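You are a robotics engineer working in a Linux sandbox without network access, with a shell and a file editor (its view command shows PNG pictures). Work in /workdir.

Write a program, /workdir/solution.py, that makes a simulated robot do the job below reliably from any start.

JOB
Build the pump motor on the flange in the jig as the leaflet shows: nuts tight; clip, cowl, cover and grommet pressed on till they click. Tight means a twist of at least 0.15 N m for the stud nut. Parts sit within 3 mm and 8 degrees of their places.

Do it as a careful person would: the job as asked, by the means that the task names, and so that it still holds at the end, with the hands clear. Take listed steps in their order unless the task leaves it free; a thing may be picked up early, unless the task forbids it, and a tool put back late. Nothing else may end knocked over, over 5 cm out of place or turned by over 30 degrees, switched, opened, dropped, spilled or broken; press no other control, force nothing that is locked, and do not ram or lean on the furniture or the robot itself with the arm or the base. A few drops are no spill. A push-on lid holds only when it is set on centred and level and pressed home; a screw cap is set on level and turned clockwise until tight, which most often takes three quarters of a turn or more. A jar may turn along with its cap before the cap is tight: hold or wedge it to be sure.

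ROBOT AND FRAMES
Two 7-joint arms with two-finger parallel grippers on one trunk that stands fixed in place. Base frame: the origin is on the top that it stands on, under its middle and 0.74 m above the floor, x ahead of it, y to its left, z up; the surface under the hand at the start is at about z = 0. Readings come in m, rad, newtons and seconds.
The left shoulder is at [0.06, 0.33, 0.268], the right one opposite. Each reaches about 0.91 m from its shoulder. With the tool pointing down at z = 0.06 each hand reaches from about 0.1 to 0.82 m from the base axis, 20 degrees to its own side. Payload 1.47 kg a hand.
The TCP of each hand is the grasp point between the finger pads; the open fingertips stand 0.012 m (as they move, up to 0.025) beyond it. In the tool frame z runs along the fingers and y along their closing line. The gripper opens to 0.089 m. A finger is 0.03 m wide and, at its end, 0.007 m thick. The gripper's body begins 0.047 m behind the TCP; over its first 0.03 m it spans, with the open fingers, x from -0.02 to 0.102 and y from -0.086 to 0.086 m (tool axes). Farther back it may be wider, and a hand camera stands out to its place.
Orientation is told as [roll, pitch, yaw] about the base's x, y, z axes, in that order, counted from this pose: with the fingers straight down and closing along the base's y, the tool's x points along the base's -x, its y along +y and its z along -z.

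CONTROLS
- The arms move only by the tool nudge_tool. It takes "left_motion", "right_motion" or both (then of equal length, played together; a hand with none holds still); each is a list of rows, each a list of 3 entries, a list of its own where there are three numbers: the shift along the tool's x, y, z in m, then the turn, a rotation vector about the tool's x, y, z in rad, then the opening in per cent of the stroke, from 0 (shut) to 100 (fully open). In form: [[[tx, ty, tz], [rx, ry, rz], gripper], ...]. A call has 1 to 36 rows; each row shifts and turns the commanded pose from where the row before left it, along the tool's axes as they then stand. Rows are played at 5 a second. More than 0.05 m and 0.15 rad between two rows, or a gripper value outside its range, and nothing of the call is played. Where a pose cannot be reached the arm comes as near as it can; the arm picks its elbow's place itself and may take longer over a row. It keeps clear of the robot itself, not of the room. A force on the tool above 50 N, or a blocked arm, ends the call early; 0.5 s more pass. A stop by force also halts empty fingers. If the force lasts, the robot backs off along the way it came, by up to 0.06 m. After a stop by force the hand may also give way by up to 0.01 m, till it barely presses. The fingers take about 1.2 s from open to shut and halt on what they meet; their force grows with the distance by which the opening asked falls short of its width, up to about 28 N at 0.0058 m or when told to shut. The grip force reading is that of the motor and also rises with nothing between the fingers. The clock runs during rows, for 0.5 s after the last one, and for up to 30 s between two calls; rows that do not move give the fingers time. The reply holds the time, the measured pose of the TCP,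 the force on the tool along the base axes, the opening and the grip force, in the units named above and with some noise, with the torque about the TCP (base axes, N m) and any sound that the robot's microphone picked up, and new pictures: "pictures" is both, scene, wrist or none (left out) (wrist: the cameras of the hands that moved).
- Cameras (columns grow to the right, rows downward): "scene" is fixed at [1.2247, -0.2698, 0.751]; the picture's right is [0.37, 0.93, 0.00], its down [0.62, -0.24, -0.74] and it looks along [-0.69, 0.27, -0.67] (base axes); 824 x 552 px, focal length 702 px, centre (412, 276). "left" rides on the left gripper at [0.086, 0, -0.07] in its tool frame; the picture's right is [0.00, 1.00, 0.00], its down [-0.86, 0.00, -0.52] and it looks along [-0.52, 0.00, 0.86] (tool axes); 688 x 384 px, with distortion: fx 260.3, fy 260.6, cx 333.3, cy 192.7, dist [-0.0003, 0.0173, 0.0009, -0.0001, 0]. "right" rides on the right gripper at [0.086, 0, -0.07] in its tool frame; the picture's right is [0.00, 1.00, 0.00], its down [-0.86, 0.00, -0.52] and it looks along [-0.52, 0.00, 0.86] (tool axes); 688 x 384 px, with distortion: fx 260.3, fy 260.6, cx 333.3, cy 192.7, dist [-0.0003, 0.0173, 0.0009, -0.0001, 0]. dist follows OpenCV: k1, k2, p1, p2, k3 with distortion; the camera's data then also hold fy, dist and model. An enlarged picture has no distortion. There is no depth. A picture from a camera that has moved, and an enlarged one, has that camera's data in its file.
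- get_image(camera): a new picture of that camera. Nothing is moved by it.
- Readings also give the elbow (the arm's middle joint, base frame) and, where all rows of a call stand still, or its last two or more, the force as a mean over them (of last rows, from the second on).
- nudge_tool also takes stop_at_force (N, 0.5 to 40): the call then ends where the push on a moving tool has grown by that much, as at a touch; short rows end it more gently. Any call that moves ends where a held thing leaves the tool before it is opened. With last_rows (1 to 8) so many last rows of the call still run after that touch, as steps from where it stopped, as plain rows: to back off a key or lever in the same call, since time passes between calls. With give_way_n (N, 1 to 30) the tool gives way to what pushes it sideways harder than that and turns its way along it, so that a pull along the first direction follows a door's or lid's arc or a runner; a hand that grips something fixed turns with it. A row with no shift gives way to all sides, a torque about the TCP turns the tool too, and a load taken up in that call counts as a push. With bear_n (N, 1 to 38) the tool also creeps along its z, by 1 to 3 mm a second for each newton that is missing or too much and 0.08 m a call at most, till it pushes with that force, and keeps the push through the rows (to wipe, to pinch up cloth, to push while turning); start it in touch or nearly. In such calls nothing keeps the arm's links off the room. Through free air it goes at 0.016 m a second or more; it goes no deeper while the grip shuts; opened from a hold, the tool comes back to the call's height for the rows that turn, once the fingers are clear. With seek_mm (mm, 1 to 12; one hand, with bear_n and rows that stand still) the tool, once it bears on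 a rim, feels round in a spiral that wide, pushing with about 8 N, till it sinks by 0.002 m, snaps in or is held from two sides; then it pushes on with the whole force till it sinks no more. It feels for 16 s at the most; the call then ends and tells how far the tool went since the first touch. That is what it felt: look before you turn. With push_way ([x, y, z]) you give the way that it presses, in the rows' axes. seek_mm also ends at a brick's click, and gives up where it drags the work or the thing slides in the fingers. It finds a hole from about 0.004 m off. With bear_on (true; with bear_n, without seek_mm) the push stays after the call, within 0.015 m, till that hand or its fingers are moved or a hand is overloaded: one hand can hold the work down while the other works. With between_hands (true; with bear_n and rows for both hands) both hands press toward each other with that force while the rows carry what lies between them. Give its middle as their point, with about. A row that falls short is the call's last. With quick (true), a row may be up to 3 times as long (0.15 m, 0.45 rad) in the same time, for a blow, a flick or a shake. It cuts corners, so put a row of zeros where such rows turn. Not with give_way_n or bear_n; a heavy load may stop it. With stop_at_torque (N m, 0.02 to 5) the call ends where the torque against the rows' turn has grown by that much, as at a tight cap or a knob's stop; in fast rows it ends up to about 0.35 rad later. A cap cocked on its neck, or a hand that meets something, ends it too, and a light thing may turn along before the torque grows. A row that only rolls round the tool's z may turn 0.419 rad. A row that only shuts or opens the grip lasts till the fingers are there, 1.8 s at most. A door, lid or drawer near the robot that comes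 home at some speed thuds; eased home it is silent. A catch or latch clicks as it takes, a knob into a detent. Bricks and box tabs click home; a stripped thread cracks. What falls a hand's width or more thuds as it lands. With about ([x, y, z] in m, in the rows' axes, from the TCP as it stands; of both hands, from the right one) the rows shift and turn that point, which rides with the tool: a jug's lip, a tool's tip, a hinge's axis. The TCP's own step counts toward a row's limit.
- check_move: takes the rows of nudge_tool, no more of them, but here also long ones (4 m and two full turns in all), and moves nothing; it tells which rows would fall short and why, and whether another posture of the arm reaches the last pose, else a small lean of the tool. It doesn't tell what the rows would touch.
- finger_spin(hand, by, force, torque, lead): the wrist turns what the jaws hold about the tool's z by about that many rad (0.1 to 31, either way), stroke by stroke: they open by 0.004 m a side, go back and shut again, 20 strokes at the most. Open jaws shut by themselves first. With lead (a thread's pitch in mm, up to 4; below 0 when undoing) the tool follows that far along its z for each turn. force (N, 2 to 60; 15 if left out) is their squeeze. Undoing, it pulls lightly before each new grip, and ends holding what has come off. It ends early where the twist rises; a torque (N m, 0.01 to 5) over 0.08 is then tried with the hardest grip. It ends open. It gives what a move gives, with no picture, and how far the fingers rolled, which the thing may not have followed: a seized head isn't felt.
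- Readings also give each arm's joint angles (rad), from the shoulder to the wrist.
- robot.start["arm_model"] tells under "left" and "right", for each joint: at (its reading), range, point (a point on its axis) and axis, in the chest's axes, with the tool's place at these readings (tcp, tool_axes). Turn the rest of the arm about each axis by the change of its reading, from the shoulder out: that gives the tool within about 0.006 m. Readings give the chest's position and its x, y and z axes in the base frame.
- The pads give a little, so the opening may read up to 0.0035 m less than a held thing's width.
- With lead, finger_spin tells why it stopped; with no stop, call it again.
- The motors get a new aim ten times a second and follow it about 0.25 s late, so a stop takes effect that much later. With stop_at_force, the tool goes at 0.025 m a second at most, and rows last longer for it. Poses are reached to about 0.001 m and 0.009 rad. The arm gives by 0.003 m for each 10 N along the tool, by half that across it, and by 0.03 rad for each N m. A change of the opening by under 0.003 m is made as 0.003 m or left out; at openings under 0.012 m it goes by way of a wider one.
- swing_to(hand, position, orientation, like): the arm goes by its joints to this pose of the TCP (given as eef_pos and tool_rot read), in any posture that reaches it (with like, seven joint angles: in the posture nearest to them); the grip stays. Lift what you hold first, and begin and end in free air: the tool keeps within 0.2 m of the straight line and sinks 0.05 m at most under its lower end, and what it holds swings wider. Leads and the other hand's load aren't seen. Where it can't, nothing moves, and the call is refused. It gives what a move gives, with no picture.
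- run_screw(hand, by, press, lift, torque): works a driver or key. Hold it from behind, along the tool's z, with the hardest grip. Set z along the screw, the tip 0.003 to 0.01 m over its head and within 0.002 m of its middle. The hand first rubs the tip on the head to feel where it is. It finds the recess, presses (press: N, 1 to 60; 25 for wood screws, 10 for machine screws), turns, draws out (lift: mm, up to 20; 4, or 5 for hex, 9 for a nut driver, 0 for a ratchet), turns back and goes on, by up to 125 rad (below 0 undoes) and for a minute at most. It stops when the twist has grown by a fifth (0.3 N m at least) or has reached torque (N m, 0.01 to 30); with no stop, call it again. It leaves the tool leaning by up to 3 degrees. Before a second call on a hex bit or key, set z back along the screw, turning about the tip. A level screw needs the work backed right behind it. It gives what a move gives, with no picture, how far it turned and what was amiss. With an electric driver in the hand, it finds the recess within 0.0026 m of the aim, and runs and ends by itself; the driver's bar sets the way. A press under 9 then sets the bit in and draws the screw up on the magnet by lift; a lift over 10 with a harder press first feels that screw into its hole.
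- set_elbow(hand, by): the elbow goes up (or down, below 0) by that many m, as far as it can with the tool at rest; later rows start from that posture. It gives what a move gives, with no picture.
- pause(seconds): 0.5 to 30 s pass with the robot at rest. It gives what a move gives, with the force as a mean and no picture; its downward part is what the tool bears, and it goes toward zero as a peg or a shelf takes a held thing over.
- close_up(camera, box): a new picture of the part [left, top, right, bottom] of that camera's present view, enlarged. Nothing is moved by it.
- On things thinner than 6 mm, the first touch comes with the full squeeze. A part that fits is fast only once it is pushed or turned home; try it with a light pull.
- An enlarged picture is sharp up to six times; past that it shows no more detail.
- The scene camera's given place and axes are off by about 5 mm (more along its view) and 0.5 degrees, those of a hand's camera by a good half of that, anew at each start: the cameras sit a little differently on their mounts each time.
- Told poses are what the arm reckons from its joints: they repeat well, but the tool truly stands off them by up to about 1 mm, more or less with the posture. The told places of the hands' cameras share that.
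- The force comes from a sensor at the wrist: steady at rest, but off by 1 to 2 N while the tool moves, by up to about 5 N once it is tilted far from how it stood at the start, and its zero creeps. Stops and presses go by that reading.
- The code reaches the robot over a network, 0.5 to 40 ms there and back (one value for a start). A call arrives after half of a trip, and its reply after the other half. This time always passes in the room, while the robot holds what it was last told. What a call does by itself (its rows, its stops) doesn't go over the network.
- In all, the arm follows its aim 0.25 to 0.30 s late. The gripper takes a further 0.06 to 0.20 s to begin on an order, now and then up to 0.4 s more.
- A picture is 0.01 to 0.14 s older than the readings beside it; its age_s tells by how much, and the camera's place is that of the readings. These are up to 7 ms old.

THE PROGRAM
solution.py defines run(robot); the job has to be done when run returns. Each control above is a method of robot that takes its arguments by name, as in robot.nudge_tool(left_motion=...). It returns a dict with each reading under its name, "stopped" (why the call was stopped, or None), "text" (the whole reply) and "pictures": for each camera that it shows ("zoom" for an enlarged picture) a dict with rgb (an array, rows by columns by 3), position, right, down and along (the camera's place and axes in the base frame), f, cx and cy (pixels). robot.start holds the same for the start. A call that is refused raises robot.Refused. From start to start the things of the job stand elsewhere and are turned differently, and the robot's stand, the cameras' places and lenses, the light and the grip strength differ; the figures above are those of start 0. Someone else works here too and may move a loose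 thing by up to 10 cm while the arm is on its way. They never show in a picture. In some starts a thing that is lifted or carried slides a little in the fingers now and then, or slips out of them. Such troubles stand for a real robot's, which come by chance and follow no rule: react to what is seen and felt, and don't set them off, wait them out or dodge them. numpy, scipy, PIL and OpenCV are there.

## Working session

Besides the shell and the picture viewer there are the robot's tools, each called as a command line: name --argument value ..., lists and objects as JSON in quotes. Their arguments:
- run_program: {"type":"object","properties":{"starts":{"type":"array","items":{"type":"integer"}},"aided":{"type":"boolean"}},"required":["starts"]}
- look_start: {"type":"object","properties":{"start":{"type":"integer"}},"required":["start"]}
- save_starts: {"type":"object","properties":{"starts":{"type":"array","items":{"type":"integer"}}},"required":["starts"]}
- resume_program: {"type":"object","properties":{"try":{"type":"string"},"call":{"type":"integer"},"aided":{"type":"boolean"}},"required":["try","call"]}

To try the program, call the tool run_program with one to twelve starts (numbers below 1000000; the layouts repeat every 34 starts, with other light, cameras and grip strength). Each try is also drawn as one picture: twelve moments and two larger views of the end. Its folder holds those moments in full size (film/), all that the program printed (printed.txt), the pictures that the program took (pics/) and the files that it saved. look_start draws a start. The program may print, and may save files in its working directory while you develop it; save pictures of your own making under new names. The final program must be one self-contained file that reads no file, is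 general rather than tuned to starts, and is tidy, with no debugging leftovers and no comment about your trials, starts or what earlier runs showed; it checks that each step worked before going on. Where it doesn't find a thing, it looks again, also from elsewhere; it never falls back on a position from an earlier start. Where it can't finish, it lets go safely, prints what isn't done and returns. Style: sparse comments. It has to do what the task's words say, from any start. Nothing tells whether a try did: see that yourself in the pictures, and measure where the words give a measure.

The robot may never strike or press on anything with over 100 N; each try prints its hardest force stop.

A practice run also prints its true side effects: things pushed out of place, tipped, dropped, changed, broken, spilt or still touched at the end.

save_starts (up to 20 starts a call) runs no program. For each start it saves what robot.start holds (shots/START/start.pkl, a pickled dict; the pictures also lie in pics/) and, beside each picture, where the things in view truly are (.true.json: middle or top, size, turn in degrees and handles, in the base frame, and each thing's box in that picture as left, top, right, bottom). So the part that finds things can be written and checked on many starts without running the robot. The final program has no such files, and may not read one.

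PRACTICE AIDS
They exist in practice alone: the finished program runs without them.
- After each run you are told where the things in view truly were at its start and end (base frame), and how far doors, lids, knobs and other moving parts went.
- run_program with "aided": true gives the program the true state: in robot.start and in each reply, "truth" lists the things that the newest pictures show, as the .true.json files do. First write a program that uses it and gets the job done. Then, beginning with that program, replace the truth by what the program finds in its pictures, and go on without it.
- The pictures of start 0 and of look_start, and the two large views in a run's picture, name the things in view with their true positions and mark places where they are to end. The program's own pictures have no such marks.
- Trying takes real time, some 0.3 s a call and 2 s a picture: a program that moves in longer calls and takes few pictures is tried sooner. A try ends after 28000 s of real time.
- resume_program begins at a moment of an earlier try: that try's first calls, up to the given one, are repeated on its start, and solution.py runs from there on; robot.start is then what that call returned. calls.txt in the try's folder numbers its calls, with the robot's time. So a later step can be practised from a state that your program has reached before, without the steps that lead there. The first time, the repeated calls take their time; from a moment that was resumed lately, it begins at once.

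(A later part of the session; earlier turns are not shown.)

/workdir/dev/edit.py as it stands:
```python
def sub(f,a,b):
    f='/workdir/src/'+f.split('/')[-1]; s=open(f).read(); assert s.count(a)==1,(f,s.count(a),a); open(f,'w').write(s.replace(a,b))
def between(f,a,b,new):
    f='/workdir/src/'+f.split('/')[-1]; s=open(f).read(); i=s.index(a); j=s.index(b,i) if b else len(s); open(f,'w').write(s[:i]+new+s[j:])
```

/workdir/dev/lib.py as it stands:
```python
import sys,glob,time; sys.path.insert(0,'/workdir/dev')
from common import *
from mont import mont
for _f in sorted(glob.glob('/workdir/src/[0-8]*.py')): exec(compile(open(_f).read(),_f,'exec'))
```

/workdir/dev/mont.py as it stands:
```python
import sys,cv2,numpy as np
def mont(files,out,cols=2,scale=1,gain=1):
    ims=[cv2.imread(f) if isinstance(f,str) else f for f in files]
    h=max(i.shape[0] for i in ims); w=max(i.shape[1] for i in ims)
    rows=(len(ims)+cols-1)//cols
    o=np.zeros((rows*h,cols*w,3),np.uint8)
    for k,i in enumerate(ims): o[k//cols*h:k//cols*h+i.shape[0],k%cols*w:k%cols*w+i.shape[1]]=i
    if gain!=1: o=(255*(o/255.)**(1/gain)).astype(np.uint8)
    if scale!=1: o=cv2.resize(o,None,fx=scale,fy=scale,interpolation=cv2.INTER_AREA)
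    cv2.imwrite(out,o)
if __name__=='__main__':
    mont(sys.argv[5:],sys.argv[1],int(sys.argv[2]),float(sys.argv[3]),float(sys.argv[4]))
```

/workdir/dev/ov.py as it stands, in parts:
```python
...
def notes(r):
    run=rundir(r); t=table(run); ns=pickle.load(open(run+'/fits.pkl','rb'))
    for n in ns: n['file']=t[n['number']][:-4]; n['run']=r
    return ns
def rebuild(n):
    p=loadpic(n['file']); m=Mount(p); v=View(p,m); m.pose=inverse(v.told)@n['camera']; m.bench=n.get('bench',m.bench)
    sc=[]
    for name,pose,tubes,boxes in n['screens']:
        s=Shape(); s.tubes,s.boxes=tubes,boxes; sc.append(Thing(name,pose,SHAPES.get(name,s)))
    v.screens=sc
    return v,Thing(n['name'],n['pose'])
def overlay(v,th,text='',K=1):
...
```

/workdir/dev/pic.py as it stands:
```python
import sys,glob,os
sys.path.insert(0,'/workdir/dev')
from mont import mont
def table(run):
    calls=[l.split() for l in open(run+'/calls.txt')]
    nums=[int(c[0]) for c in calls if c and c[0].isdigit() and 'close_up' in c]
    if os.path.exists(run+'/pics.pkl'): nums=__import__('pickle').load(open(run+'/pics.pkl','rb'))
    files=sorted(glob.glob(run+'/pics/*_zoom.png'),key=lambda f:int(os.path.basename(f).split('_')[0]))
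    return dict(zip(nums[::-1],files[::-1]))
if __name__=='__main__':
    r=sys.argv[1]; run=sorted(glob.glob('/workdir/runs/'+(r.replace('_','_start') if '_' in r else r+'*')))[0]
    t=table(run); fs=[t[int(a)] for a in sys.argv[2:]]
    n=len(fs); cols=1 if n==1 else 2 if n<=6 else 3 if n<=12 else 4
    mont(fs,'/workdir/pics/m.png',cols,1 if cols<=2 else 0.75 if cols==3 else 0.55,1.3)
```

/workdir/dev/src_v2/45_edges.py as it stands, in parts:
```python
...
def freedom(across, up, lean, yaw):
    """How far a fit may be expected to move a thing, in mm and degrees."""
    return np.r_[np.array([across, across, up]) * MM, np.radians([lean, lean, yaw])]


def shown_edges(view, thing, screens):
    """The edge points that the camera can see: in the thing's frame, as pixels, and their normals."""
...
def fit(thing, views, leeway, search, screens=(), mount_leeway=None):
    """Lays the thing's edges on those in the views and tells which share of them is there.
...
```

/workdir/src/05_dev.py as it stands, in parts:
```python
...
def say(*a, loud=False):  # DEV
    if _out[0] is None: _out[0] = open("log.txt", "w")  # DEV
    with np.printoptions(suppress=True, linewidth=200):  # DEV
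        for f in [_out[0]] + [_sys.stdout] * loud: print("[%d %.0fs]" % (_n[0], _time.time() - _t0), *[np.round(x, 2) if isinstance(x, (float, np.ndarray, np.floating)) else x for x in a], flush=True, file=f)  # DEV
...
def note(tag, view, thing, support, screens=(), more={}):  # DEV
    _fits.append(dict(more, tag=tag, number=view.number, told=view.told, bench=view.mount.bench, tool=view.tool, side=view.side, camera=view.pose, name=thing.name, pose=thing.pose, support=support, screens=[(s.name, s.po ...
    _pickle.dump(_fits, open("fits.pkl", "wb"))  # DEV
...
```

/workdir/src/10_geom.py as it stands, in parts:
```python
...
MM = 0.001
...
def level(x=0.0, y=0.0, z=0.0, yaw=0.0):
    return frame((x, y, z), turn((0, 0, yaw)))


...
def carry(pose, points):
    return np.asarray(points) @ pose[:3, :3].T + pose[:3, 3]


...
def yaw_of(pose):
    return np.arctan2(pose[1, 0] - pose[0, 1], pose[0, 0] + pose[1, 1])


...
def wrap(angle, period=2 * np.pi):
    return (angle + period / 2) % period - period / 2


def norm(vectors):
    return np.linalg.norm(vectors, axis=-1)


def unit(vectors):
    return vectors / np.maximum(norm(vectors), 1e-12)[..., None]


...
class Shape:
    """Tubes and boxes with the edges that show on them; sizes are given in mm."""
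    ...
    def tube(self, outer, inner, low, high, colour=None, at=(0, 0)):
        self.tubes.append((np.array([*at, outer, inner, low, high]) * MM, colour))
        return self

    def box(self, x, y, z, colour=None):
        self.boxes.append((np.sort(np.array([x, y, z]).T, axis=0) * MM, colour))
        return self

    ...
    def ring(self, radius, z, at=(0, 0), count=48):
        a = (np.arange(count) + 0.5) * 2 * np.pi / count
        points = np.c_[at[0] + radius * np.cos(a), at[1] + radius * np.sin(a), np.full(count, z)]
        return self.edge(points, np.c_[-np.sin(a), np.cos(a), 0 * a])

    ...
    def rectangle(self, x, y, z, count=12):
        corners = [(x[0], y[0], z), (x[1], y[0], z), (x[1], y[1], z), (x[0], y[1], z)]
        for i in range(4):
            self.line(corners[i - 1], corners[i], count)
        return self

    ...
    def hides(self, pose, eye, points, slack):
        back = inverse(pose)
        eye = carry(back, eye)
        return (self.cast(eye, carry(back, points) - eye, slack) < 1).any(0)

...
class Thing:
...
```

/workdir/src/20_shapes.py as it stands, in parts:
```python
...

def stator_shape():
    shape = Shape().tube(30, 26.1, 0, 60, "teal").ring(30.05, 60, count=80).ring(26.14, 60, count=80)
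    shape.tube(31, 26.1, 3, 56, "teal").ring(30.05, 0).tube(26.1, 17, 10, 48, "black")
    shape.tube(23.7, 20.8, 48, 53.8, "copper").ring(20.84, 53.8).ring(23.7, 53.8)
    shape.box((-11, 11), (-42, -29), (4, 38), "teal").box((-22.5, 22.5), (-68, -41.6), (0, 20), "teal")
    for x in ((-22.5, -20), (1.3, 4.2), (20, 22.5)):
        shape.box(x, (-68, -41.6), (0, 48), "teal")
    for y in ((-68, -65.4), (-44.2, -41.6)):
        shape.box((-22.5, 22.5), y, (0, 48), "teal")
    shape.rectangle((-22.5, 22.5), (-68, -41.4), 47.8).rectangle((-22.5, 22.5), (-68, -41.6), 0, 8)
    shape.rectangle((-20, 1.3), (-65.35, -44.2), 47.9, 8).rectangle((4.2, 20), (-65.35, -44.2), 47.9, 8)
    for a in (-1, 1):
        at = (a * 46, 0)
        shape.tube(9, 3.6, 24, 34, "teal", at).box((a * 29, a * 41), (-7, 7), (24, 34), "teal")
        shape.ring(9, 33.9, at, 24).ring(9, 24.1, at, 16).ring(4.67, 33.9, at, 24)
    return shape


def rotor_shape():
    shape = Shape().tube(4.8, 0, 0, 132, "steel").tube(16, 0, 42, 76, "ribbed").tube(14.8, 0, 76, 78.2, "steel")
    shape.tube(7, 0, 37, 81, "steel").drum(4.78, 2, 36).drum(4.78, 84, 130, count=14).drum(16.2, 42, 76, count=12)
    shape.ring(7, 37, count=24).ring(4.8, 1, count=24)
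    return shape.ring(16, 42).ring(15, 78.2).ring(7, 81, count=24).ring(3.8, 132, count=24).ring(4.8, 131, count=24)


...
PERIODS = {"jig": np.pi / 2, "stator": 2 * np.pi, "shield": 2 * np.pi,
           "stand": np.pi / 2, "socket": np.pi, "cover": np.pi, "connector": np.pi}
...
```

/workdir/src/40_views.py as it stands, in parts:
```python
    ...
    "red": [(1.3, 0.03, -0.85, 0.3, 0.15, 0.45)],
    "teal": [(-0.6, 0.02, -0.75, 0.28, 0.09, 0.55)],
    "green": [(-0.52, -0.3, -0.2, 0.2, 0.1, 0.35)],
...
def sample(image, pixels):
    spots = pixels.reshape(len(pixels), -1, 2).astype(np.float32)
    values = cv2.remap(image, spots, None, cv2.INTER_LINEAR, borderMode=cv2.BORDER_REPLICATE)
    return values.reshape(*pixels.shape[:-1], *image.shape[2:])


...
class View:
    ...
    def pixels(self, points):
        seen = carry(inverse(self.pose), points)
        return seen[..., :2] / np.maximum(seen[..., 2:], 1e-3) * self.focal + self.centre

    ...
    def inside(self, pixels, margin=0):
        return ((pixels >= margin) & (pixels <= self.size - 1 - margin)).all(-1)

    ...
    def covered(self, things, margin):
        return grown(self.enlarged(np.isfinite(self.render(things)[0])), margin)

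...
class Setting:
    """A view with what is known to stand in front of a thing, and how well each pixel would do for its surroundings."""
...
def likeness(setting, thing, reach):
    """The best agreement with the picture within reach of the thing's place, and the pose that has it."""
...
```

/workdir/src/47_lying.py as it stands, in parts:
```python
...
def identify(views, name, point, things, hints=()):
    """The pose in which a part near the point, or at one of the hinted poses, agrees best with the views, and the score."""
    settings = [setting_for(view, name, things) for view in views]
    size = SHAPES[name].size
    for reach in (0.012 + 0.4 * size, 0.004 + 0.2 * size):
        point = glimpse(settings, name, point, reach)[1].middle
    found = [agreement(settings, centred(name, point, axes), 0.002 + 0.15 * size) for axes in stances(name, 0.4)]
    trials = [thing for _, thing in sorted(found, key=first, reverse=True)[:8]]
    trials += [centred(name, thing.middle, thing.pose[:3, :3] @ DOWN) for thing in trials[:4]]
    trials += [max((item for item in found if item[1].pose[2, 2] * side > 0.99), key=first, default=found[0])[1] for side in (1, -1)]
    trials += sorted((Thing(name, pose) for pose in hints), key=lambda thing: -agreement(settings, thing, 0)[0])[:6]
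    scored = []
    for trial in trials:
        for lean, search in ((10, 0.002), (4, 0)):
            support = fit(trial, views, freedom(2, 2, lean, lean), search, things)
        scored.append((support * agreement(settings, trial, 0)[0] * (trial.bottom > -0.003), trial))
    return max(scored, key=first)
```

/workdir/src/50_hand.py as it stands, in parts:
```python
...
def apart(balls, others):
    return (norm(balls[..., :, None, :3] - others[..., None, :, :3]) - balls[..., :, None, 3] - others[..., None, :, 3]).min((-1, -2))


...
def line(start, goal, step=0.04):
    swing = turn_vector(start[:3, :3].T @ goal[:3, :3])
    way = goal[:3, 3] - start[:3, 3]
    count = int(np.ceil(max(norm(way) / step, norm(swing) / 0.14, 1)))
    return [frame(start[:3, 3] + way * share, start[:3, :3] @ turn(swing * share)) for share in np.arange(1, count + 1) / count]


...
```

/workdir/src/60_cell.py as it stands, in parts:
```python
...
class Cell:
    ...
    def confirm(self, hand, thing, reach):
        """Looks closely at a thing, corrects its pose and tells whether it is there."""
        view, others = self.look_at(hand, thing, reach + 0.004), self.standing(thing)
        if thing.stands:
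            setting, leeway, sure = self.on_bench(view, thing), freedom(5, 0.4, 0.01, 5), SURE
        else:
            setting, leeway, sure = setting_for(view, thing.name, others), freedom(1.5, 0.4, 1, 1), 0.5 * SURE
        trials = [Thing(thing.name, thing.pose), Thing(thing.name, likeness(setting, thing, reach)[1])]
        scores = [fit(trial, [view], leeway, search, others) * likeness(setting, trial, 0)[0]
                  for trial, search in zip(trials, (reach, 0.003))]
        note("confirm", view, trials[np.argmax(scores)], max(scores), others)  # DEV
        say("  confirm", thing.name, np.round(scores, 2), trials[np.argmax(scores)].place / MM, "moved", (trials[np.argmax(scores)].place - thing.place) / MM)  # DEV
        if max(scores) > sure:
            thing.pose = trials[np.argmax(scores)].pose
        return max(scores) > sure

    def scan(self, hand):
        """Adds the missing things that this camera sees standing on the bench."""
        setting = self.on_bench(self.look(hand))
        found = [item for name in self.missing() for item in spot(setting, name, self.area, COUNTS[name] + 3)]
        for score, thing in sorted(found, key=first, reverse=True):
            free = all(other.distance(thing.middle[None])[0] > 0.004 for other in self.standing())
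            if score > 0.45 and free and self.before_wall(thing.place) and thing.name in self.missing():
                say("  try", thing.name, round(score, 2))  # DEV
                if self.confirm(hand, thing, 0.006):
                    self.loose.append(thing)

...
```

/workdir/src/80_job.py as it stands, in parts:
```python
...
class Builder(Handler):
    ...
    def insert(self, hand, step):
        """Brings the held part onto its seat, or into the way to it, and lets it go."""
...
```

View /workdir/pics/m.png

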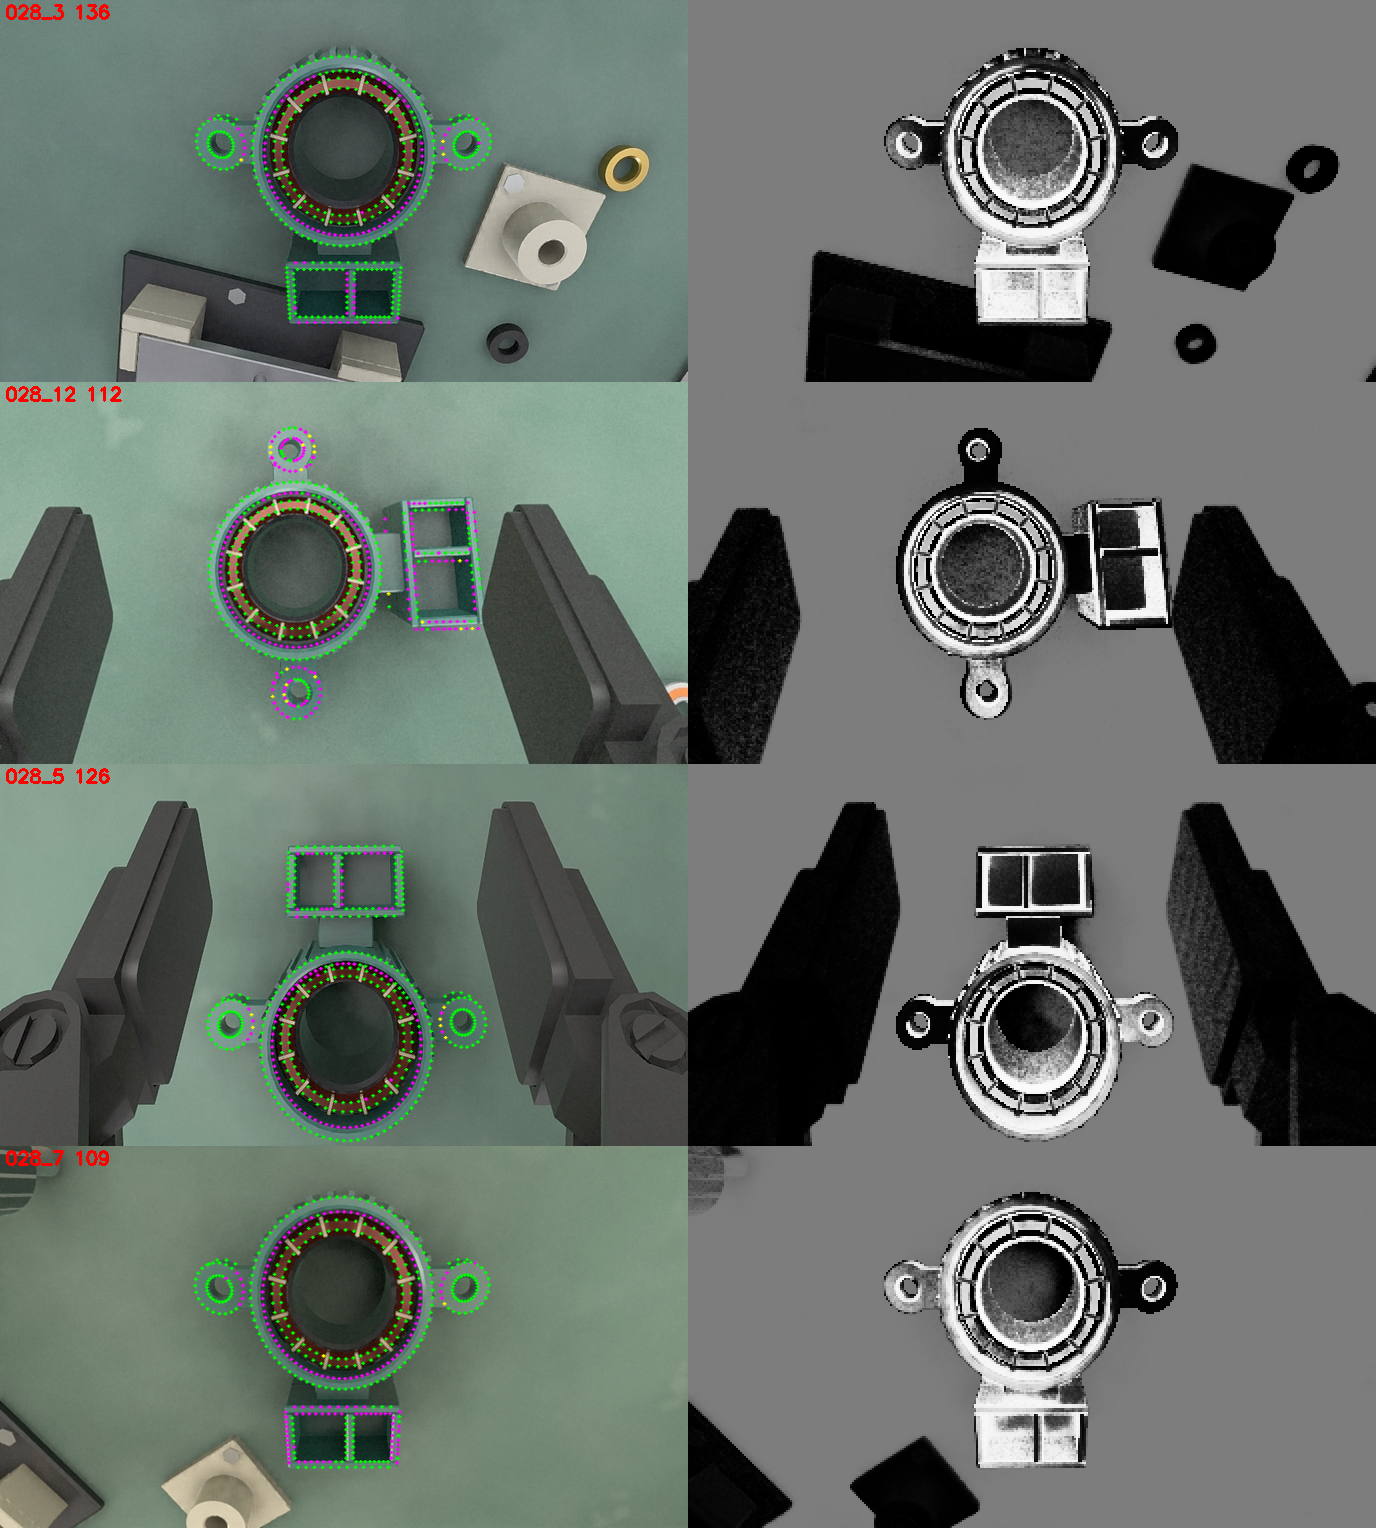

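```bash
cd /workdir && cat > dev/s3.py <<'EOF'
import sys; sys.path.insert(0,'/workdir/dev')
from ov import *
out=[]
for r,k in [('028_3',138),('028_3',56),('028_7',41),('028_5',60)]:
    n=[n for n in notes(r) if n['number']==k][0]
    v,th=rebuild(n)
    im=overlay(v,th,'%s %d'%(r,k),2); 
    lo,hi=v.box(th); lo=np.maximum(lo*2-10,0).astype(int); hi=(hi*2+10).astype(int)
    im=im[lo[1]:hi[1],lo[0]:hi[0]]; s=700/max(im.shape[:2]); im=cv2.resize(im,None,fx=s,fy=s,interpolation=cv2.INTER_AREA)
    out.append(cv2.copyMakeBorder(im,0,701-im.shape[0],0,701-im.shape[1],0))
mont(out,'/workdir/pics/m.png',2,1)
EOF
python3 dev/s3.py
```

```text
(no output)
```

View /workdir/pics/m.png

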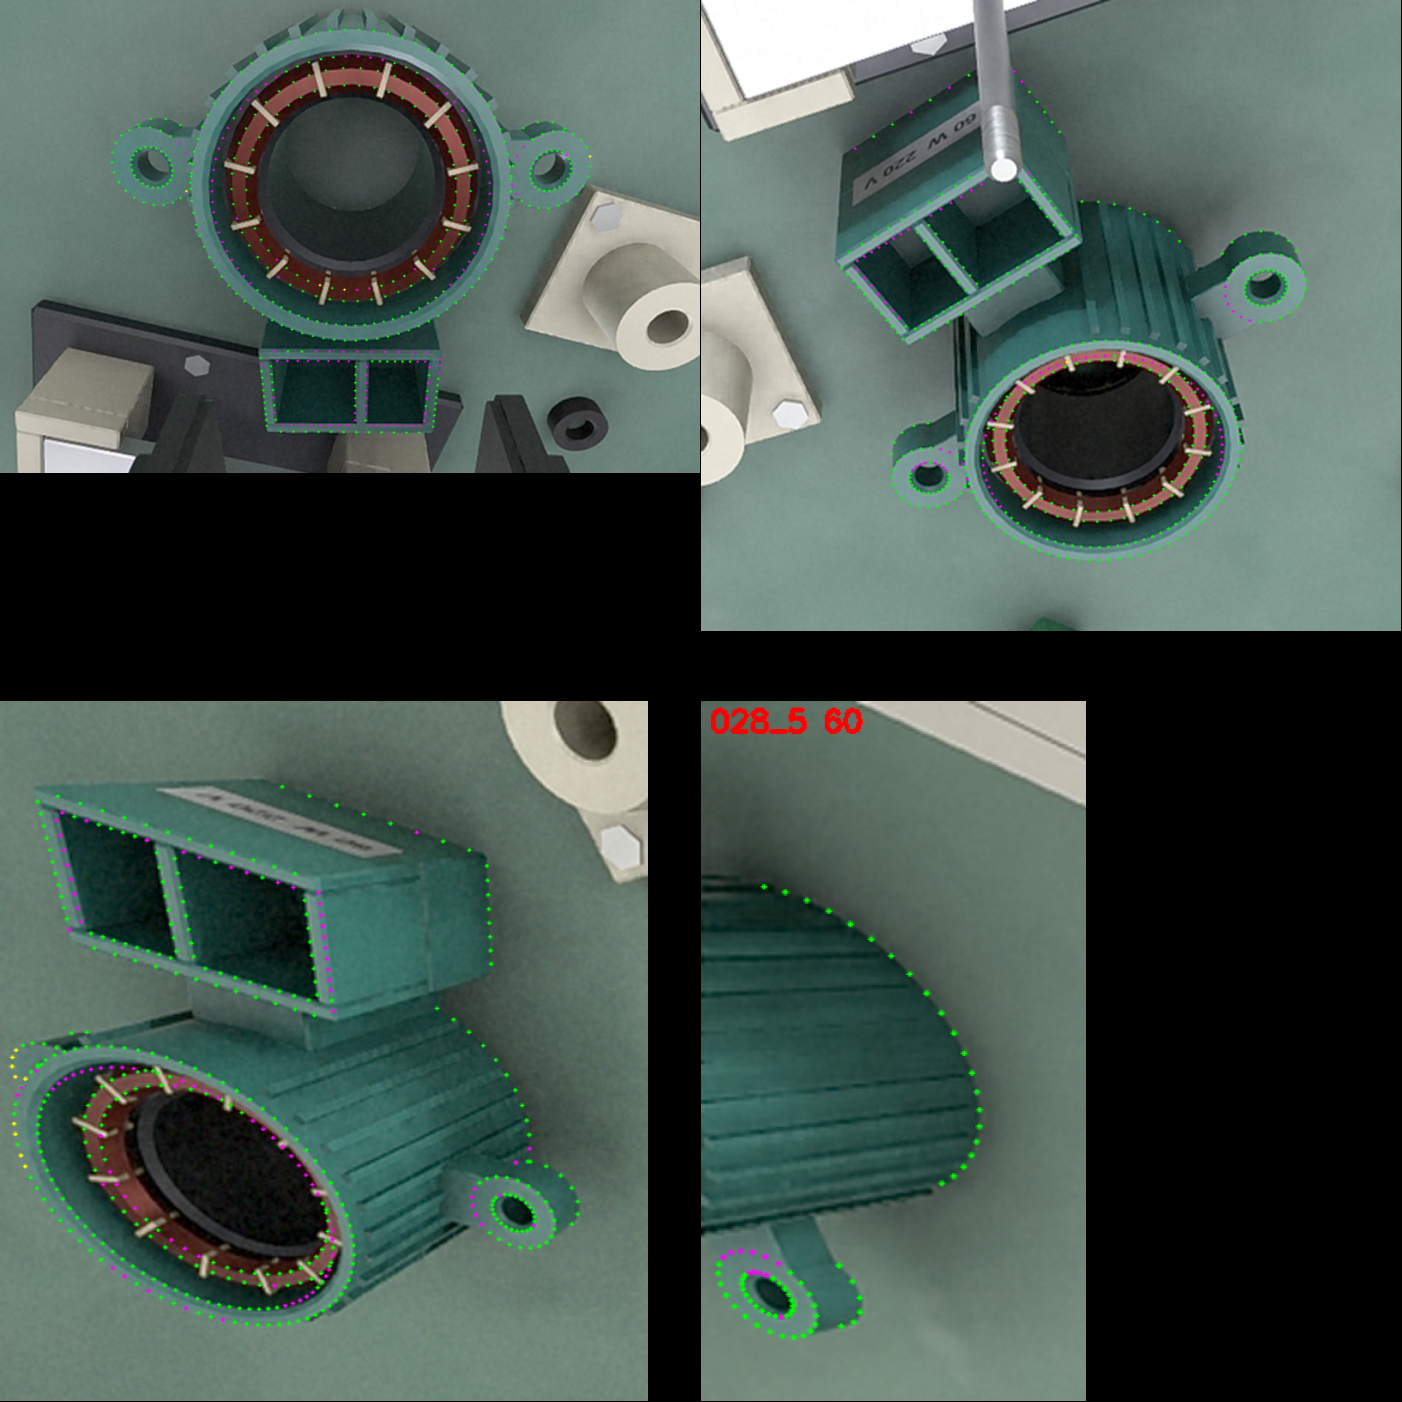

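```bash
cd /workdir && cat > dev/s4.py <<'EOF'
import sys; sys.path.insert(0,'/workdir/dev')
from ov import *
V=[]
for r in ['028_3','028_5','028_7','028_12','023_3','023_1','023_5','023_7']:
    try: ns=notes(r)
    except Exception as e: print(r,e); continue
    for n in ns:
        if n['name']=='stator' and n['tag'] in('confirm','held','mate'):
            v,th=rebuild(n); s=fit(th,[v],freedom(1,.5,.3,1),0)
            if s>.62 and len(shown_edges(v,th,[])[0])>250: V.append((v,th)); 
print(len(V))
import copy
def strength(make):
    tot=[]
    for v,th in V:
        s=Shape(); s.tubes,s.boxes=th.shape.tubes,th.shape.boxes; make(s); t=Thing('x',th.pose,s)
        pts,tg=s.points,s.tangents; sp=carry(th.pose,pts); px=v.pixels(sp); w=unit(v.pixels(carry(th.pose,pts+1e-4*tg))-px); nn=w[:,::-1]*(-1,1)
        ok=v.inside(px,4)&~s.hides(th.pose,v.eye,sp,1.2*MM)
        for sc in v.screens: ok&=~sc.shape.hides(sc.pose,v.eye,sp,0)
        if ok.sum()<4: continue
        e=norm(sample(v.tones,(px+.5*nn)[ok,None])-sample(v.tones,(px-.5*nn)[ok,None]))
        tot.append((e/(e+.03)).mean())
    return np.mean(tot)
rs=np.arange(15,31.1,.25); zs=np.arange(46,61.1,.5)
M=np.array([[strength(lambda s:s.ring(r,z,count=40)) for r in rs] for z in zs[::-1]])
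im=cv2.applyColorMap((255*M/M.max()).astype(np.uint8),cv2.COLORMAP_TURBO); im=cv2.resize(im,None,fx=12,fy=16,interpolation=cv2.INTER_NEAREST)
cv2.imwrite('/workdir/pics/m.png',im)
pk=(M==cv2.dilate(M,np.ones((5,5))))&(M>.3)
for i,j in zip(*np.nonzero(pk)): print('r',rs[j],'z',zs[::-1][i],round(M[i,j],2))
xs=np.arange(-24,24.1,.2); m=np.array([strength(lambda s:s.line((x,-64,47.9),(x,-46,47.9))) for x in xs]); print([(round(x,1),round(a,2)) for x,a,b,c in zip(xs[1:],m[1:],m,m[2:]) if a>b and a>c and a>.3])
xs=np.arange(-70,-39,.2); m=np.array([strength(lambda s:s.line((-19,x,47.9),(0,x,47.9)).line((5,x,47.9),(19,x,47.9))) for x in xs]); print([(round(x,1),round(a,2)) for x,a,b,c in zip(xs[1:],m[1:],m,m[2:]) if a>b and a>c and a>.3])
pickle.dump([(th.pose) for v,th in V],open('/tmp/x.pkl','wb'))
EOF
time python3 dev/s4.py
```

```text
023_5 [Errno 2] No such file or directory: '/workdir/runs/023_start5/fits.pkl'
23
r 16.75 z 60.5 0.4
r 28.0 z 60.0 0.62
r 30.0 z 60.0 0.69
r 27.0 z 59.0 0.82
r 17.0 z 58.0 0.42
r 21.0 z 54.0 0.7
r 23.5 z 54.0 0.78
r 25.5 z 51.5 0.7
r 19.25 z 51.0 0.7
r 23.25 z 48.0 0.54
r 27.0 z 48.0 0.63
r 19.5 z 47.5 0.65
r 22.25 z 47.0 0.59
r 17.5 z 46.5 0.67
[(np.float64(-22.8), np.float32(0.72)), (np.float64(-19.8), np.float32(0.81)), (np.float64(-17.8), np.float32(0.38)), (np.float64(1.4), np.float32(0.86)), (np.float64(2.2), np.float32(0.62)), (np.float64(4.4), np.float32(0.85)), (np.float64(19.6), np.float32(0.85)), (np.float64(22.6), np.float32(0.58))]
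[(np.float64(-68.0), np.float32(0.68)), (np.float64(-65.4), np.float32(0.83)), (np.float64(-53.6), np.float32(0.33)), (np.float64(-44.0), np.float32(0.75)), (np.float64(-41.6), np.float32(0.64))]
numpy/_core/fromnumeric.py:3860: RuntimeWarning: Mean of empty slice.
  return _methods._mean(a, axis=axis, dtype=dtype,
numpy/_core/_methods.py:144: RuntimeWarning: invalid value encountered in scalar divide
  ret = ret.dtype.type(ret / rcount)
/workdir/dev/s4.py:26: RuntimeWarning: invalid value encountered in cast
  im=cv2.applyColorMap((255*M/M.max()).astype(np.uint8),cv2.COLORMAP_TURBO); im=cv2.resize(im,None,fx=12,fy=16,interpolation=cv2.INTER_NEAREST)

real	0m47.210s
user	0m45.552s
sys	0m0.233s
```

View /workdir/pics/m.png

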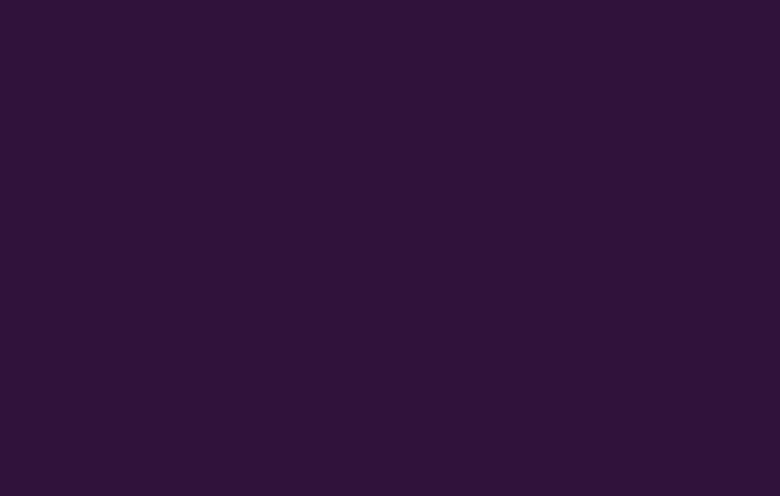

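```bash
cd /workdir && ls dev && cat dev/edit.py && head -30 dev/t5.py dev/t6.py dev/t8.py 2>/dev/null | cut -c1-200
```

```text
build.sh
col.py
common.py
d7.py
edit.py
exp_base.py
exp_drop.py
exp_wall.py
f1.py
f2.py
f3.py
f4.py
f5.py
f6.py
fake.py
g1.py
g2.py
g3.py
g4.py
h1.py
h2.py
h3.py
lg.sh
lib.py
mont.py
ov.py
p1.json
p2.json
pic.py
resume.pkl
room.pkl
s1.py
s2.py
s3.py
s4.py
shapefit.py
src_v1
src_v2
t1.py
t2.py
t3.py
t4.py
t5.py
t6.py
t7.py
t8.py
t9.py
x.sh
def sub(f,a,b):
    f='/workdir/src/'+f.split('/')[-1]; s=open(f).read(); assert s.count(a)==1,(f,s.count(a),a); open(f,'w').write(s.replace(a,b))
def between(f,a,b,new):
    f='/workdir/src/'+f.split('/')[-1]; s=open(f).read(); i=s.index(a); j=s.index(b,i) if b else len(s); open(f,'w').write(s[:i]+new+s[j:])
==> dev/t5.py <==
from t3 import *
D={}
for run in ('006_start4','007_start4'):
    names=[l[4:].strip() for l in open(f'/workdir/runs/{run}/printed.txt') if l.startswith('PIC')]
    for n,v in zip(names,zooms(run)):
        if run[2]=='6': n={'cowl':'motor cowl 0','cover':'box cover 0','clip':'fan clip 0','shield':'rear shield 0','bearing':'motor bearing 0','stator':'motor stator 0','rotor':'motor rotor 0','fan':
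        D.setdefault(n,[]).append(v)
s=start(4); M=Mount(s['pictures']['right']); D={k:[View(p,M) for p in v] for k,v in D.items() if not k.startswith('grip')}
print({k:len(v) for k,v in D.items()})
jig=Thing('jig',level(.3875,-.107,0,np.radians(-44)))
t=time.time()
for k in range(2): print(fit(jig,D['jig 0'],freedom(5,.1,.01,3),.005 if k==0 else 0,mount_leeway=freedom(3,3,.4,.4)),jig.place*1e3,np.degrees(yaw_of(jig.pose)),M.pose[:3,3]*1e3,turn_vector(M.pose[:3,:
for k in range(4):
    j=Thing('jig',jig.pose@level(yaw=k*np.pi/2)); print([round(float(fit(j,[v],freedom(1,1,.01,.5),0)),2) for v in D['jig 0']])
tr=[tpose(t) for t in truth(4)]+[('grommet',level(.2596,-.2846))]
for key,vs in D.items():
    if key=='jig 0': continue
    n=NM.get(key[:-2],key.split()[0]); 
    c=[T for nn,T in tr if nn==n]
    if not c: print('skip',key); continue
    T=min(c,key=lambda T:norm(vs[0].pixels(T[:3,3])-vs[0].size/2)); th=Thing(n,T@level(.002,-.002)); t=time.time()
    q=fit(th,vs,freedom(4,1,.01,3),.005); print(key,'%.2f'%q,(th.place-T[:3,3])*1e3,'%.2fs'%(time.time()-t))
    for v in vs:
        o=Thing(n,th.pose@level(.001,.001,0)); q=fit(o,[v],freedom(3,3,.01,2),.004); z=np.zeros(v.rgb.shape[:2],bool)
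        wrong={m:(fit(w:=Thing(m,th.pose),[v],freedom(4,.5,.01,3),.006),likeness(v,w,z,0)[0]) for m in SHAPES if m!=n and m!='jig'}; m=max(wrong,key=lambda m:wrong[m][0]*wrong[m][1])
        print('    %.2f like %.2f'%(q,likeness(v,o,z,0)[0]),((o.place-th.place)*1e3).round(2),'px/mm %.1f'%(v.scale(o.middle)/1e3),m,np.round(wrong[m],2))

==> dev/t6.py <==
from fake import *
for i in (9,0):
    c=world(i,False); h=c.hands[0]; print(i,[x.room(x.joints) for x in c.hands])
    A=h.arm.bulk(h.joints); T=placed(rough_balls(.0888),h.pose[None]); print([(t.name,gap(A[:,h.arm.links>2],[t]),gap(T,[t])) for t in c.everything()],apart(h.balls(),h.other.balls()))
    t=time.time(); c.park(h); print(time.time()-t,c.robot.n,h.pose[:3,3])

==> dev/t8.py <==
from fake import *
i,name=int(sys.argv[1]),sys.argv[2]
c=world(i); b=Builder(c)
for h in c.hands: h.calibrated=True
for st in STEPS:
    if st.name==name: break
    p=next(p for p in c.loose if p.name==st.name); c.forget(p); p.pose=b.seat(st); c.built.append(p)
p=next(p for p in c.loose if p.name==name); print(p.place,np.degrees(yaw_of(p.pose)),'jig',c.jig.place,[(t.name,round(float(t.distance(p.middle[None])[0]),3)) for t in c.everything() if t is not p and
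for h in c.hands:
  with c.other_parked(h,p.place):
    for tilt in TILTS:
        for g in GRIPS[name]:
            poses=np.array([p.pose@x for x in upright_holds(g,tilt)]); low,good=h.postures(poses); w=g.width*MM+.012
            cl=clearance(poses,w,[t for t in c.everything() if t is not p],.04)
            if good.any(): print(h.side,tilt,g.width,'ik',good.sum(),'room',(h.gaps(low[good],w,False).min(1)*1e3).max().round(),'clear',(cl[good]*1e3).max().round(1),'opts',len(pick_options(c,h,p,g,u
```

```bash
cd /workdir && cat > /tmp/e.py <<'EOF'
import sys; sys.path.insert(0,'/workdir/dev')
from edit import *
between('20_shapes.py','def stator_shape','def rotor_shape','''def stator_shape():
    shape = Shape().tube(30, 27, 0, 59.2, "teal").tube(30, 28, 0, 60, "teal").tube(31, 27, 3, 56, "teal")
    shape.ring(30.05, 60, count=80).ring(27, 59.1, count=80).ring(30.05, 0).tube(27, 17, 10, 48, "black")
    shape.tube(25.4, 19.3, 48, 51.4, "copper").tube(23.5, 21, 48, 54, "copper").ring(21, 54, count=32).ring(23.5, 54)
    shape.box((-11, 11), (-42, -29), (4, 38), "teal").box((-20, 20), (-66, -44), (0, 20))
    for x in ((-22.6, -19.7), (1.4, 4.4), (19.7, 22.6)):
        shape.box(x, (-68, -41.6), (0, 48), "teal")
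    for y in ((-68, -65.3), (-44.2, -41.6)):
        shape.box((-22.6, 22.6), y, (0, 48), "teal")
    shape.rectangle((-22.6, 22.6), (-68, -41.5), 47.8).rectangle((-22.6, 22.6), (-68, -41.6), 0, 8)
    shape.rectangle((-19.7, 1.4), (-65.3, -44.15), 47.9, 8).rectangle((4.4, 19.7), (-65.3, -44.15), 47.9, 8)
    for a in (-1, 1):
        at = (a * 46, 0)
        shape.tube(9, 3.6, 24, 34, "teal", at).box((a * 29, a * 41), (-7, 7), (23.7, 34.3), "teal")
        shape.ring(9, 33.9, at, 24).ring(9, 24.1, at, 16).ring(4.67, 33.9, at, 24)
    return shape


''')
sub('40_views.py','"teal": [(-0.6, 0.02, -0.75, 0.28, 0.09, 0.55)],','"teal": [(-0.6, 0.02, -0.75, 0.28, 0.09, 0.55), (-0.16, 0.045, -0.05, 0.12, 0.03, 0.25)],')
s=open('/workdir/src/45_edges.py').read()
s+='''

def rated(settings, thing, leeway, search, screens):
    """Fits the thing to the views; gives how well its edges and colours then agree with them, and the thing."""
    support = fit(thing, [setting.view for setting in settings], leeway, search, screens)
    return support * np.mean([likeness(setting, thing, 0)[0] for setting in settings]) * (thing.bottom > -0.003), thing


def best_rated(settings, found, leeway, screens):
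    """The best of the rated things, tried again in small turns about its own axis, which round edges do not tell apart."""
    score, thing = max(found, key=first)
    yaws = np.linspace(-0.28, 0.28, 8) if thing.name in PERIODS and score > 0.08 else []
    turned = [rated(settings, Thing(thing.name, thing.pose @ level(yaw=yaw)), leeway, 0, screens) for yaw in yaws]
    return max([(score, thing), *turned], key=first)
'''
open('/workdir/src/45_edges.py','w').write(s)
between('47_lying.py','    scored = []',None,'''    for trial in trials:
        fit(trial, views, freedom(2, 2, 10, 10), 0.002, things)
    leeway = freedom(2, 2, 4, 4)
    return best_rated(settings, [rated(settings, trial, leeway, 0, things) for trial in trials], leeway, things)
''')
between('60_cell.py','        trials = [Thing(thing.name, thing.pose), Thing','    def scan','''        trials = [(thing.pose, reach), (likeness(setting, thing, reach)[1], 0.003)]
        found = [rated([setting], Thing(thing.name, pose), leeway, search, others) for pose, search in trials]
        score, seen = best_rated([setting], found, leeway, others)
        note("confirm", view, seen, score, others, dict(prior=thing.pose, reach=reach))  # DEV
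        say("  confirm", thing.name, round(score, 2), seen.place / MM, "moved", (seen.place - thing.place) / MM, round(np.degrees(wrap(yaw_of(seen.pose) - yaw_of(thing.pose))), 1))  # DEV
        if score > sure:
            thing.pose = seen.pose
        return score > sure

''')
EOF
python3 /tmp/e.py && cat > dev/s1.py <<'EOF'
import sys; sys.path.insert(0,'/workdir/dev')
from ov import *
for r in ['028_3','028_12','028_5','028_7']:
    ns=[n for n in notes(r) if n['name']=='stator' and n['tag'] in('confirm',)]
    for n in ns[:5]:
        v,th=rebuild(n); t0=time.time()
        st=Setting(v,v.robot); lw=freedom(5,.4,.01,5)
        sc,t=best_rated([st],[rated([st],Thing('stator',th.pose),lw,.003,[])],lw,[])
        lk=likeness(st,t,0)[0]
        print(r,n['number'],n['side'],'was %.2f now %.2f like %.2f sup %.2f'%(n['support'],sc,lk,sc/lk),(t.place/MM).round(1),round(np.degrees(yaw_of(th.pose)),1),round(np.degrees(yaw_of(t.pose)),1),'%.1fs'%(time.time()-t0))
EOF
python3 dev/s1.py
```

```text
028_3 41 right was 0.25 now 0.45 like 0.57 sup 0.78 [553.6 -59.9   0.1] -77.2 -74.6 0.3s
028_3 56 right was 0.50 now 0.64 like 0.73 sup 0.88 [553.6 -60.   -0.2] -74.5 -74.5 0.3s
028_3 136 right was 0.38 now 0.62 like 0.68 sup 0.92 [553.2 -60.3   0.1] -74.5 -74.5 0.3s
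028_3 138 right was 0.38 now 0.61 like 0.69 sup 0.89 [552.9 -60.5   0. ] -74.5 -74.5 0.3s
028_12 52 right was 0.36 now 0.48 like 0.84 sup 0.57 [837.3  33.6  -0.3] -10.1 -8.0 0.3s
028_12 112 left was 0.19 now 0.57 like 0.65 sup 0.89 [839.4  33.6  -0.3] -9.3 -7.7 0.3s
028_12 146 left was 0.22 now 0.55 like 0.63 sup 0.88 [839.6  34.    0. ] -5.2 -7.7 0.2s
028_12 181 left was 0.20 now 0.56 like 0.64 sup 0.88 [839.4  34.   -0. ] -2.3 -7.7 0.2s
028_12 292 left was 0.18 now 0.58 like 0.65 sup 0.89 [838.7  33.6  -0.7] -2.2 -7.7 0.2s
028_5 60 right was 0.35 now 0.40 like 0.47 sup 0.87 [ 816.8 -278.2   -0. ] 55.6 55.6 0.2s
028_5 126 right was 0.32 now 0.55 like 0.65 sup 0.84 [ 814.7 -277.3   -0.2] 56.2 56.2 0.3s
028_5 142 right was 0.15 now 0.54 like 0.64 sup 0.85 [ 814.5 -277.    -0.2] 44.6 56.1 0.3s
028_5 236 right was 0.17 now 0.56 like 0.65 sup 0.86 [ 814.2 -277.    -0.5] 47.5 56.1 0.2s
028_5 325 right was 0.29 now 0.70 like 0.77 sup 0.91 [ 815.2 -277.4    0.1] 66.0 56.2 0.2s
028_7 41 left was 0.51 now 0.63 like 0.77 sup 0.82 [255.6  98.2   0.2] 147.2 147.0 0.3s
028_7 109 right was 0.32 now 0.59 like 0.67 sup 0.88 [256.3  98.   -0.3] 147.4 147.4 0.2s
028_7 123 right was 0.27 now 0.62 like 0.78 sup 0.79 [256.5  97.6  -0.2] 155.7 147.4 0.2s
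028_7 136 right was 0.24 now 0.62 like 0.80 sup 0.78 [256.3  97.8  -0.2] 158.7 147.4 0.2s
028_7 150 right was 0.25 now 0.61 like 0.81 sup 0.76 [256.2  97.9  -0.2] 158.7 147.4 0.2s
```

```bash
cd /workdir && cat > dev/s5.py <<'EOF'
import sys; sys.path.insert(0,'/workdir/dev')
from ov import *
from collections import defaultdict
D=defaultdict(list)
for r in sys.argv[1:]:
    for n in notes(r):
        if n['tag']=='confirm' and n['support']>.25:
            v,th=rebuild(n); st=Setting(v,v.robot|v.covered([s for s in v.screens if s.name not in('gripper','mast')],1))
            sc,t=rated([st],Thing(th.name,th.pose),freedom(1,.4,.01,1),0,[]); lk=likeness(st,t,0)[0]
            D[th.name].append((round(sc,2),round(lk,2),round(sc/max(lk,1e-3),2),r,n['number']))
for k,l in D.items():
    l.sort(); print(k,len(l),'med',np.median([x[:3] for x in l],0),[(float(a),float(b),float(c),d,e) for a,b,c,d,e in l[:3]])
EOF
python3 dev/s5.py 028_3 028_5 028_7 028_12 024_7 024_3 023_3 023_7 023_1
```

```text
grommet 25 med [0.68 0.96 0.71] [(0.61, 0.96, 0.63, '024_3', 273), (0.61, 0.97, 0.63, '023_3', 928), (0.61, 0.97, 0.63, '028_3', 840)]
stand 9 med [0.68 0.89 0.77] [(0.43, 0.83, 0.52, '023_1', 62), (0.66, 0.87, 0.75, '028_7', 34), (0.66, 0.87, 0.76, '024_7', 36)]
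capacitor 17 med [0.81 0.91 0.89] [(0.64, 0.82, 0.77, '028_12', 34), (0.72, 0.92, 0.78, '023_1', 45), (0.78, 0.92, 0.85, '024_7', 264)]
seal 19 med [0.82 0.91 0.91] [(0.68, 0.85, 0.81, '028_3', 537), (0.68, 0.86, 0.8, '028_3', 535), (0.79, 0.91, 0.87, '024_3', 204)]
nut 70 med [0.7   0.8   0.865] [(0.27, 0.75, 0.36, '023_7', 459), (0.28, 0.76, 0.37, '023_7', 469), (0.3, 0.79, 0.38, '023_7', 502)]
bearing 56 med [0.655 0.705 0.925] [(0.42, 0.74, 0.56, '023_1', 64), (0.48, 0.58, 0.83, '028_12', 55), (0.51, 0.58, 0.89, '023_7', 48)]
clip 17 med [0.74 0.88 0.83] [(0.59, 0.66, 0.89, '023_1', 50), (0.67, 0.86, 0.79, '024_7', 165), (0.67, 0.87, 0.77, '024_3', 184)]
rotor 19 med [0.56 0.78 0.73] [(0.43, 0.73, 0.58, '023_1', 78), (0.49, 0.68, 0.72, '023_7', 170), (0.51, 0.67, 0.76, '023_7', 172)]
connector 21 med [0.64 0.87 0.76] [(0.19, 0.72, 0.26, '023_3', 43), (0.2, 0.68, 0.29, '024_3', 44), (0.21, 0.68, 0.31, '024_3', 43)]
spacer 19 med [0.68 0.73 0.91] [(0.4, 0.5, 0.79, '023_1', 72), (0.6, 0.65, 0.92, '024_3', 227), (0.61, 0.67, 0.91, '023_3', 254)]
stator 30 med [0.48  0.675 0.815] [(0.32, 0.37, 0.86, '024_7', 294), (0.34, 0.64, 0.54, '028_7', 150), (0.34, 0.8, 0.43, '028_12', 52)]
shield 20 med [0.675 0.9   0.745] [(0.28, 0.57, 0.48, '028_7', 59), (0.49, 0.82, 0.6, '024_7', 92), (0.58, 0.85, 0.68, '023_1', 44)]
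socket 9 med [0.62 0.97 0.65] [(0.52, 0.89, 0.58, '023_1', 43), (0.58, 0.92, 0.63, '028_5', 35), (0.58, 0.97, 0.6, '023_3', 70)]
cover 15 med [0.54 0.87 0.66] [(0.46, 0.83, 0.56, '028_12', 36), (0.51, 0.86, 0.6, '028_3', 67), (0.52, 0.87, 0.6, '024_3', 69)]
fan 17 med [0.74 0.88 0.85] [(0.54, 0.81, 0.67, '023_1', 48), (0.63, 0.89, 0.71, '028_12', 49), (0.71, 0.88, 0.81, '024_3', 72)]
cowl 17 med [0.68 0.82 0.84] [(0.61, 0.67, 0.91, '024_7', 109), (0.64, 0.73, 0.87, '028_5', 56), (0.64, 0.82, 0.77, '028_3', 668)]
```

```bash
cd /workdir && cat dev/common.py dev/pic.py | head -70; head -c 1500 dev/t3.py; ls shots | head -30; ls runs/028_start5/pics | head
```

```text
import pickle, json, numpy as np, glob, cv2
np.set_printoptions(precision=4,suppress=True,linewidth=200)
def start(i): return pickle.load(open(f'/workdir/shots/{i}/start.pkl','rb'))
def truth(i):
    th={}
    for c in ['scene','left','right']:
        for t in json.load(open(f'/workdir/shots/{i}/pics/000_{c}.true.json'))['things']:
            th[(t['name'],tuple(t['centre']))]=t
    return list(th.values())
def loadpic(path):
    d=json.load(open(path+'.json'))
    for k in ('position','right','down','along'): d[k]=np.array(d[k])
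    d['rgb']=cv2.imread(path+'.png')[:,:,::-1].copy()
    return d
def ray(p,u,v):
    d=p['right']*(u-p['cx'])/p['f']+p['down']*(v-p['cy'])/p.get('fy',p['f'])+p['along']; return p['position'],d/np.linalg.norm(d)
def tri(obs):
    A=np.zeros((3,3));b=np.zeros(3)
    for p,u,v in obs:
        c,d=ray(p,u,v); M=np.eye(3)-np.outer(d,d); A+=M; b+=M@c
    return np.linalg.solve(A,b)
def onz(p,u,v,z=0):
    c,d=ray(p,u,v); return c+d*(z-c[2])/d[2]
def zooms(run): return [loadpic(f[:-4]) for f in sorted(glob.glob(f'/workdir/runs/{run}/pics/*zoom.png'))]
import sys,glob,os
sys.path.insert(0,'/workdir/dev')
from mont import mont
def table(run):
    calls=[l.split() for l in open(run+'/calls.txt')]
    nums=[int(c[0]) for c in calls if c and c[0].isdigit() and 'close_up' in c]
    if os.path.exists(run+'/pics.pkl'): nums=__import__('pickle').load(open(run+'/pics.pkl','rb'))
    files=sorted(glob.glob(run+'/pics/*_zoom.png'),key=lambda f:int(os.path.basename(f).split('_')[0]))
    return dict(zip(nums[::-1],files[::-1]))
if __name__=='__main__':
    r=sys.argv[1]; run=sorted(glob.glob('/workdir/runs/'+(r.replace('_','_start') if '_' in r else r+'*')))[0]
    t=table(run); fs=[t[int(a)] for a in sys.argv[2:]]
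    n=len(fs); cols=1 if n==1 else 2 if n<=6 else 3 if n<=12 else 4
    mont(fs,'/workdir/pics/m.png',cols,1 if cols<=2 else 0.75 if cols==3 else 0.55,1.3)
from lib import *
from col import NM
def tpose(t):
    n=NM[t['name']]; T=level(*t['centre'][:2],0,np.radians(t['yaw']))
    return n,T@level(0,{'stator':.0185,'shield':-.0125}.get(n,0))
def mkview(s,cam='scene'):
    p=dict(s['pictures'][cam])
    if cam!='scene': p['rgb']=cv2.undistort(p['rgb'],np.array([[p['f'],0,p['cx']],[0,p['fy'],p['cy']],[0,0,1]]),np.array(p['dist']))
    v=View(p,Mount(p)); v.screens=mast(); B=[]
    for side in ('left','right'):
        a=Arm(s,side); q=np.array(s[side+'_joint angles']); T=a.poses(q)[0]; g=gripper_balls(.089); B+=[a.bulk(q)[0]]
        if side==cam: v.screens.append(Thing('hand',frame(s[side+'_eef_pos'],T[:3,:3]),gripper_shape(.089))); B.pop()
        else: B.append(np.c_[carry(T,g[:,:3]),g[:,3]])
    v.balls=np.vstack(B); return v
if __name__=='__main__':
  ims=[]; out={}
  for i in map(int,sys.argv[1:]):
    s=start(i); vs=[mkview(s,c) for c in ('scene','left','right')]; t=time.time(); f=sorted([x for v in vs for x in spot(v,'jig',v.robot,np.array([.45,0,.4]))],key=lambda x:-x[0]); jig=f[0][1]
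    L,sc=find_leaflet(vs,jig); W=find_wall(vs,L); rel=inverse(L)@jig.pose; w=inverse(L)@W.pose
    print(i,round(time.time()-t,1),np.array([a for a,b in f[:4]]).round(2),jig.place[:2],'leaf %.2f yaw %.1f'%(sc,np.degrees(yaw_of(L))),'jig',rel[:2,3],round(np.degrees(wrap(yaw_of(rel),np.pi/2))),'wall %.3f %.1f'%(w[1,3],np.degrees(yaw_of(L@w))))
    v=vs[0]; im=v.rgb[:,:,::-1].copy(); out[i]=(jig.pose,L,W.pose)
    for th in leaflet(L)+[W,jig]+ma0
1
10
11
12
13
14
15
16
17
18
19
2
3
4
5
6
7
8
9
000_left.json
000_left.png
000_right.json
000_right.png
000_scene.json
000_scene.png
001_zoom.json
001_zoom.png
002_zoom.json
002_zoom.png
```

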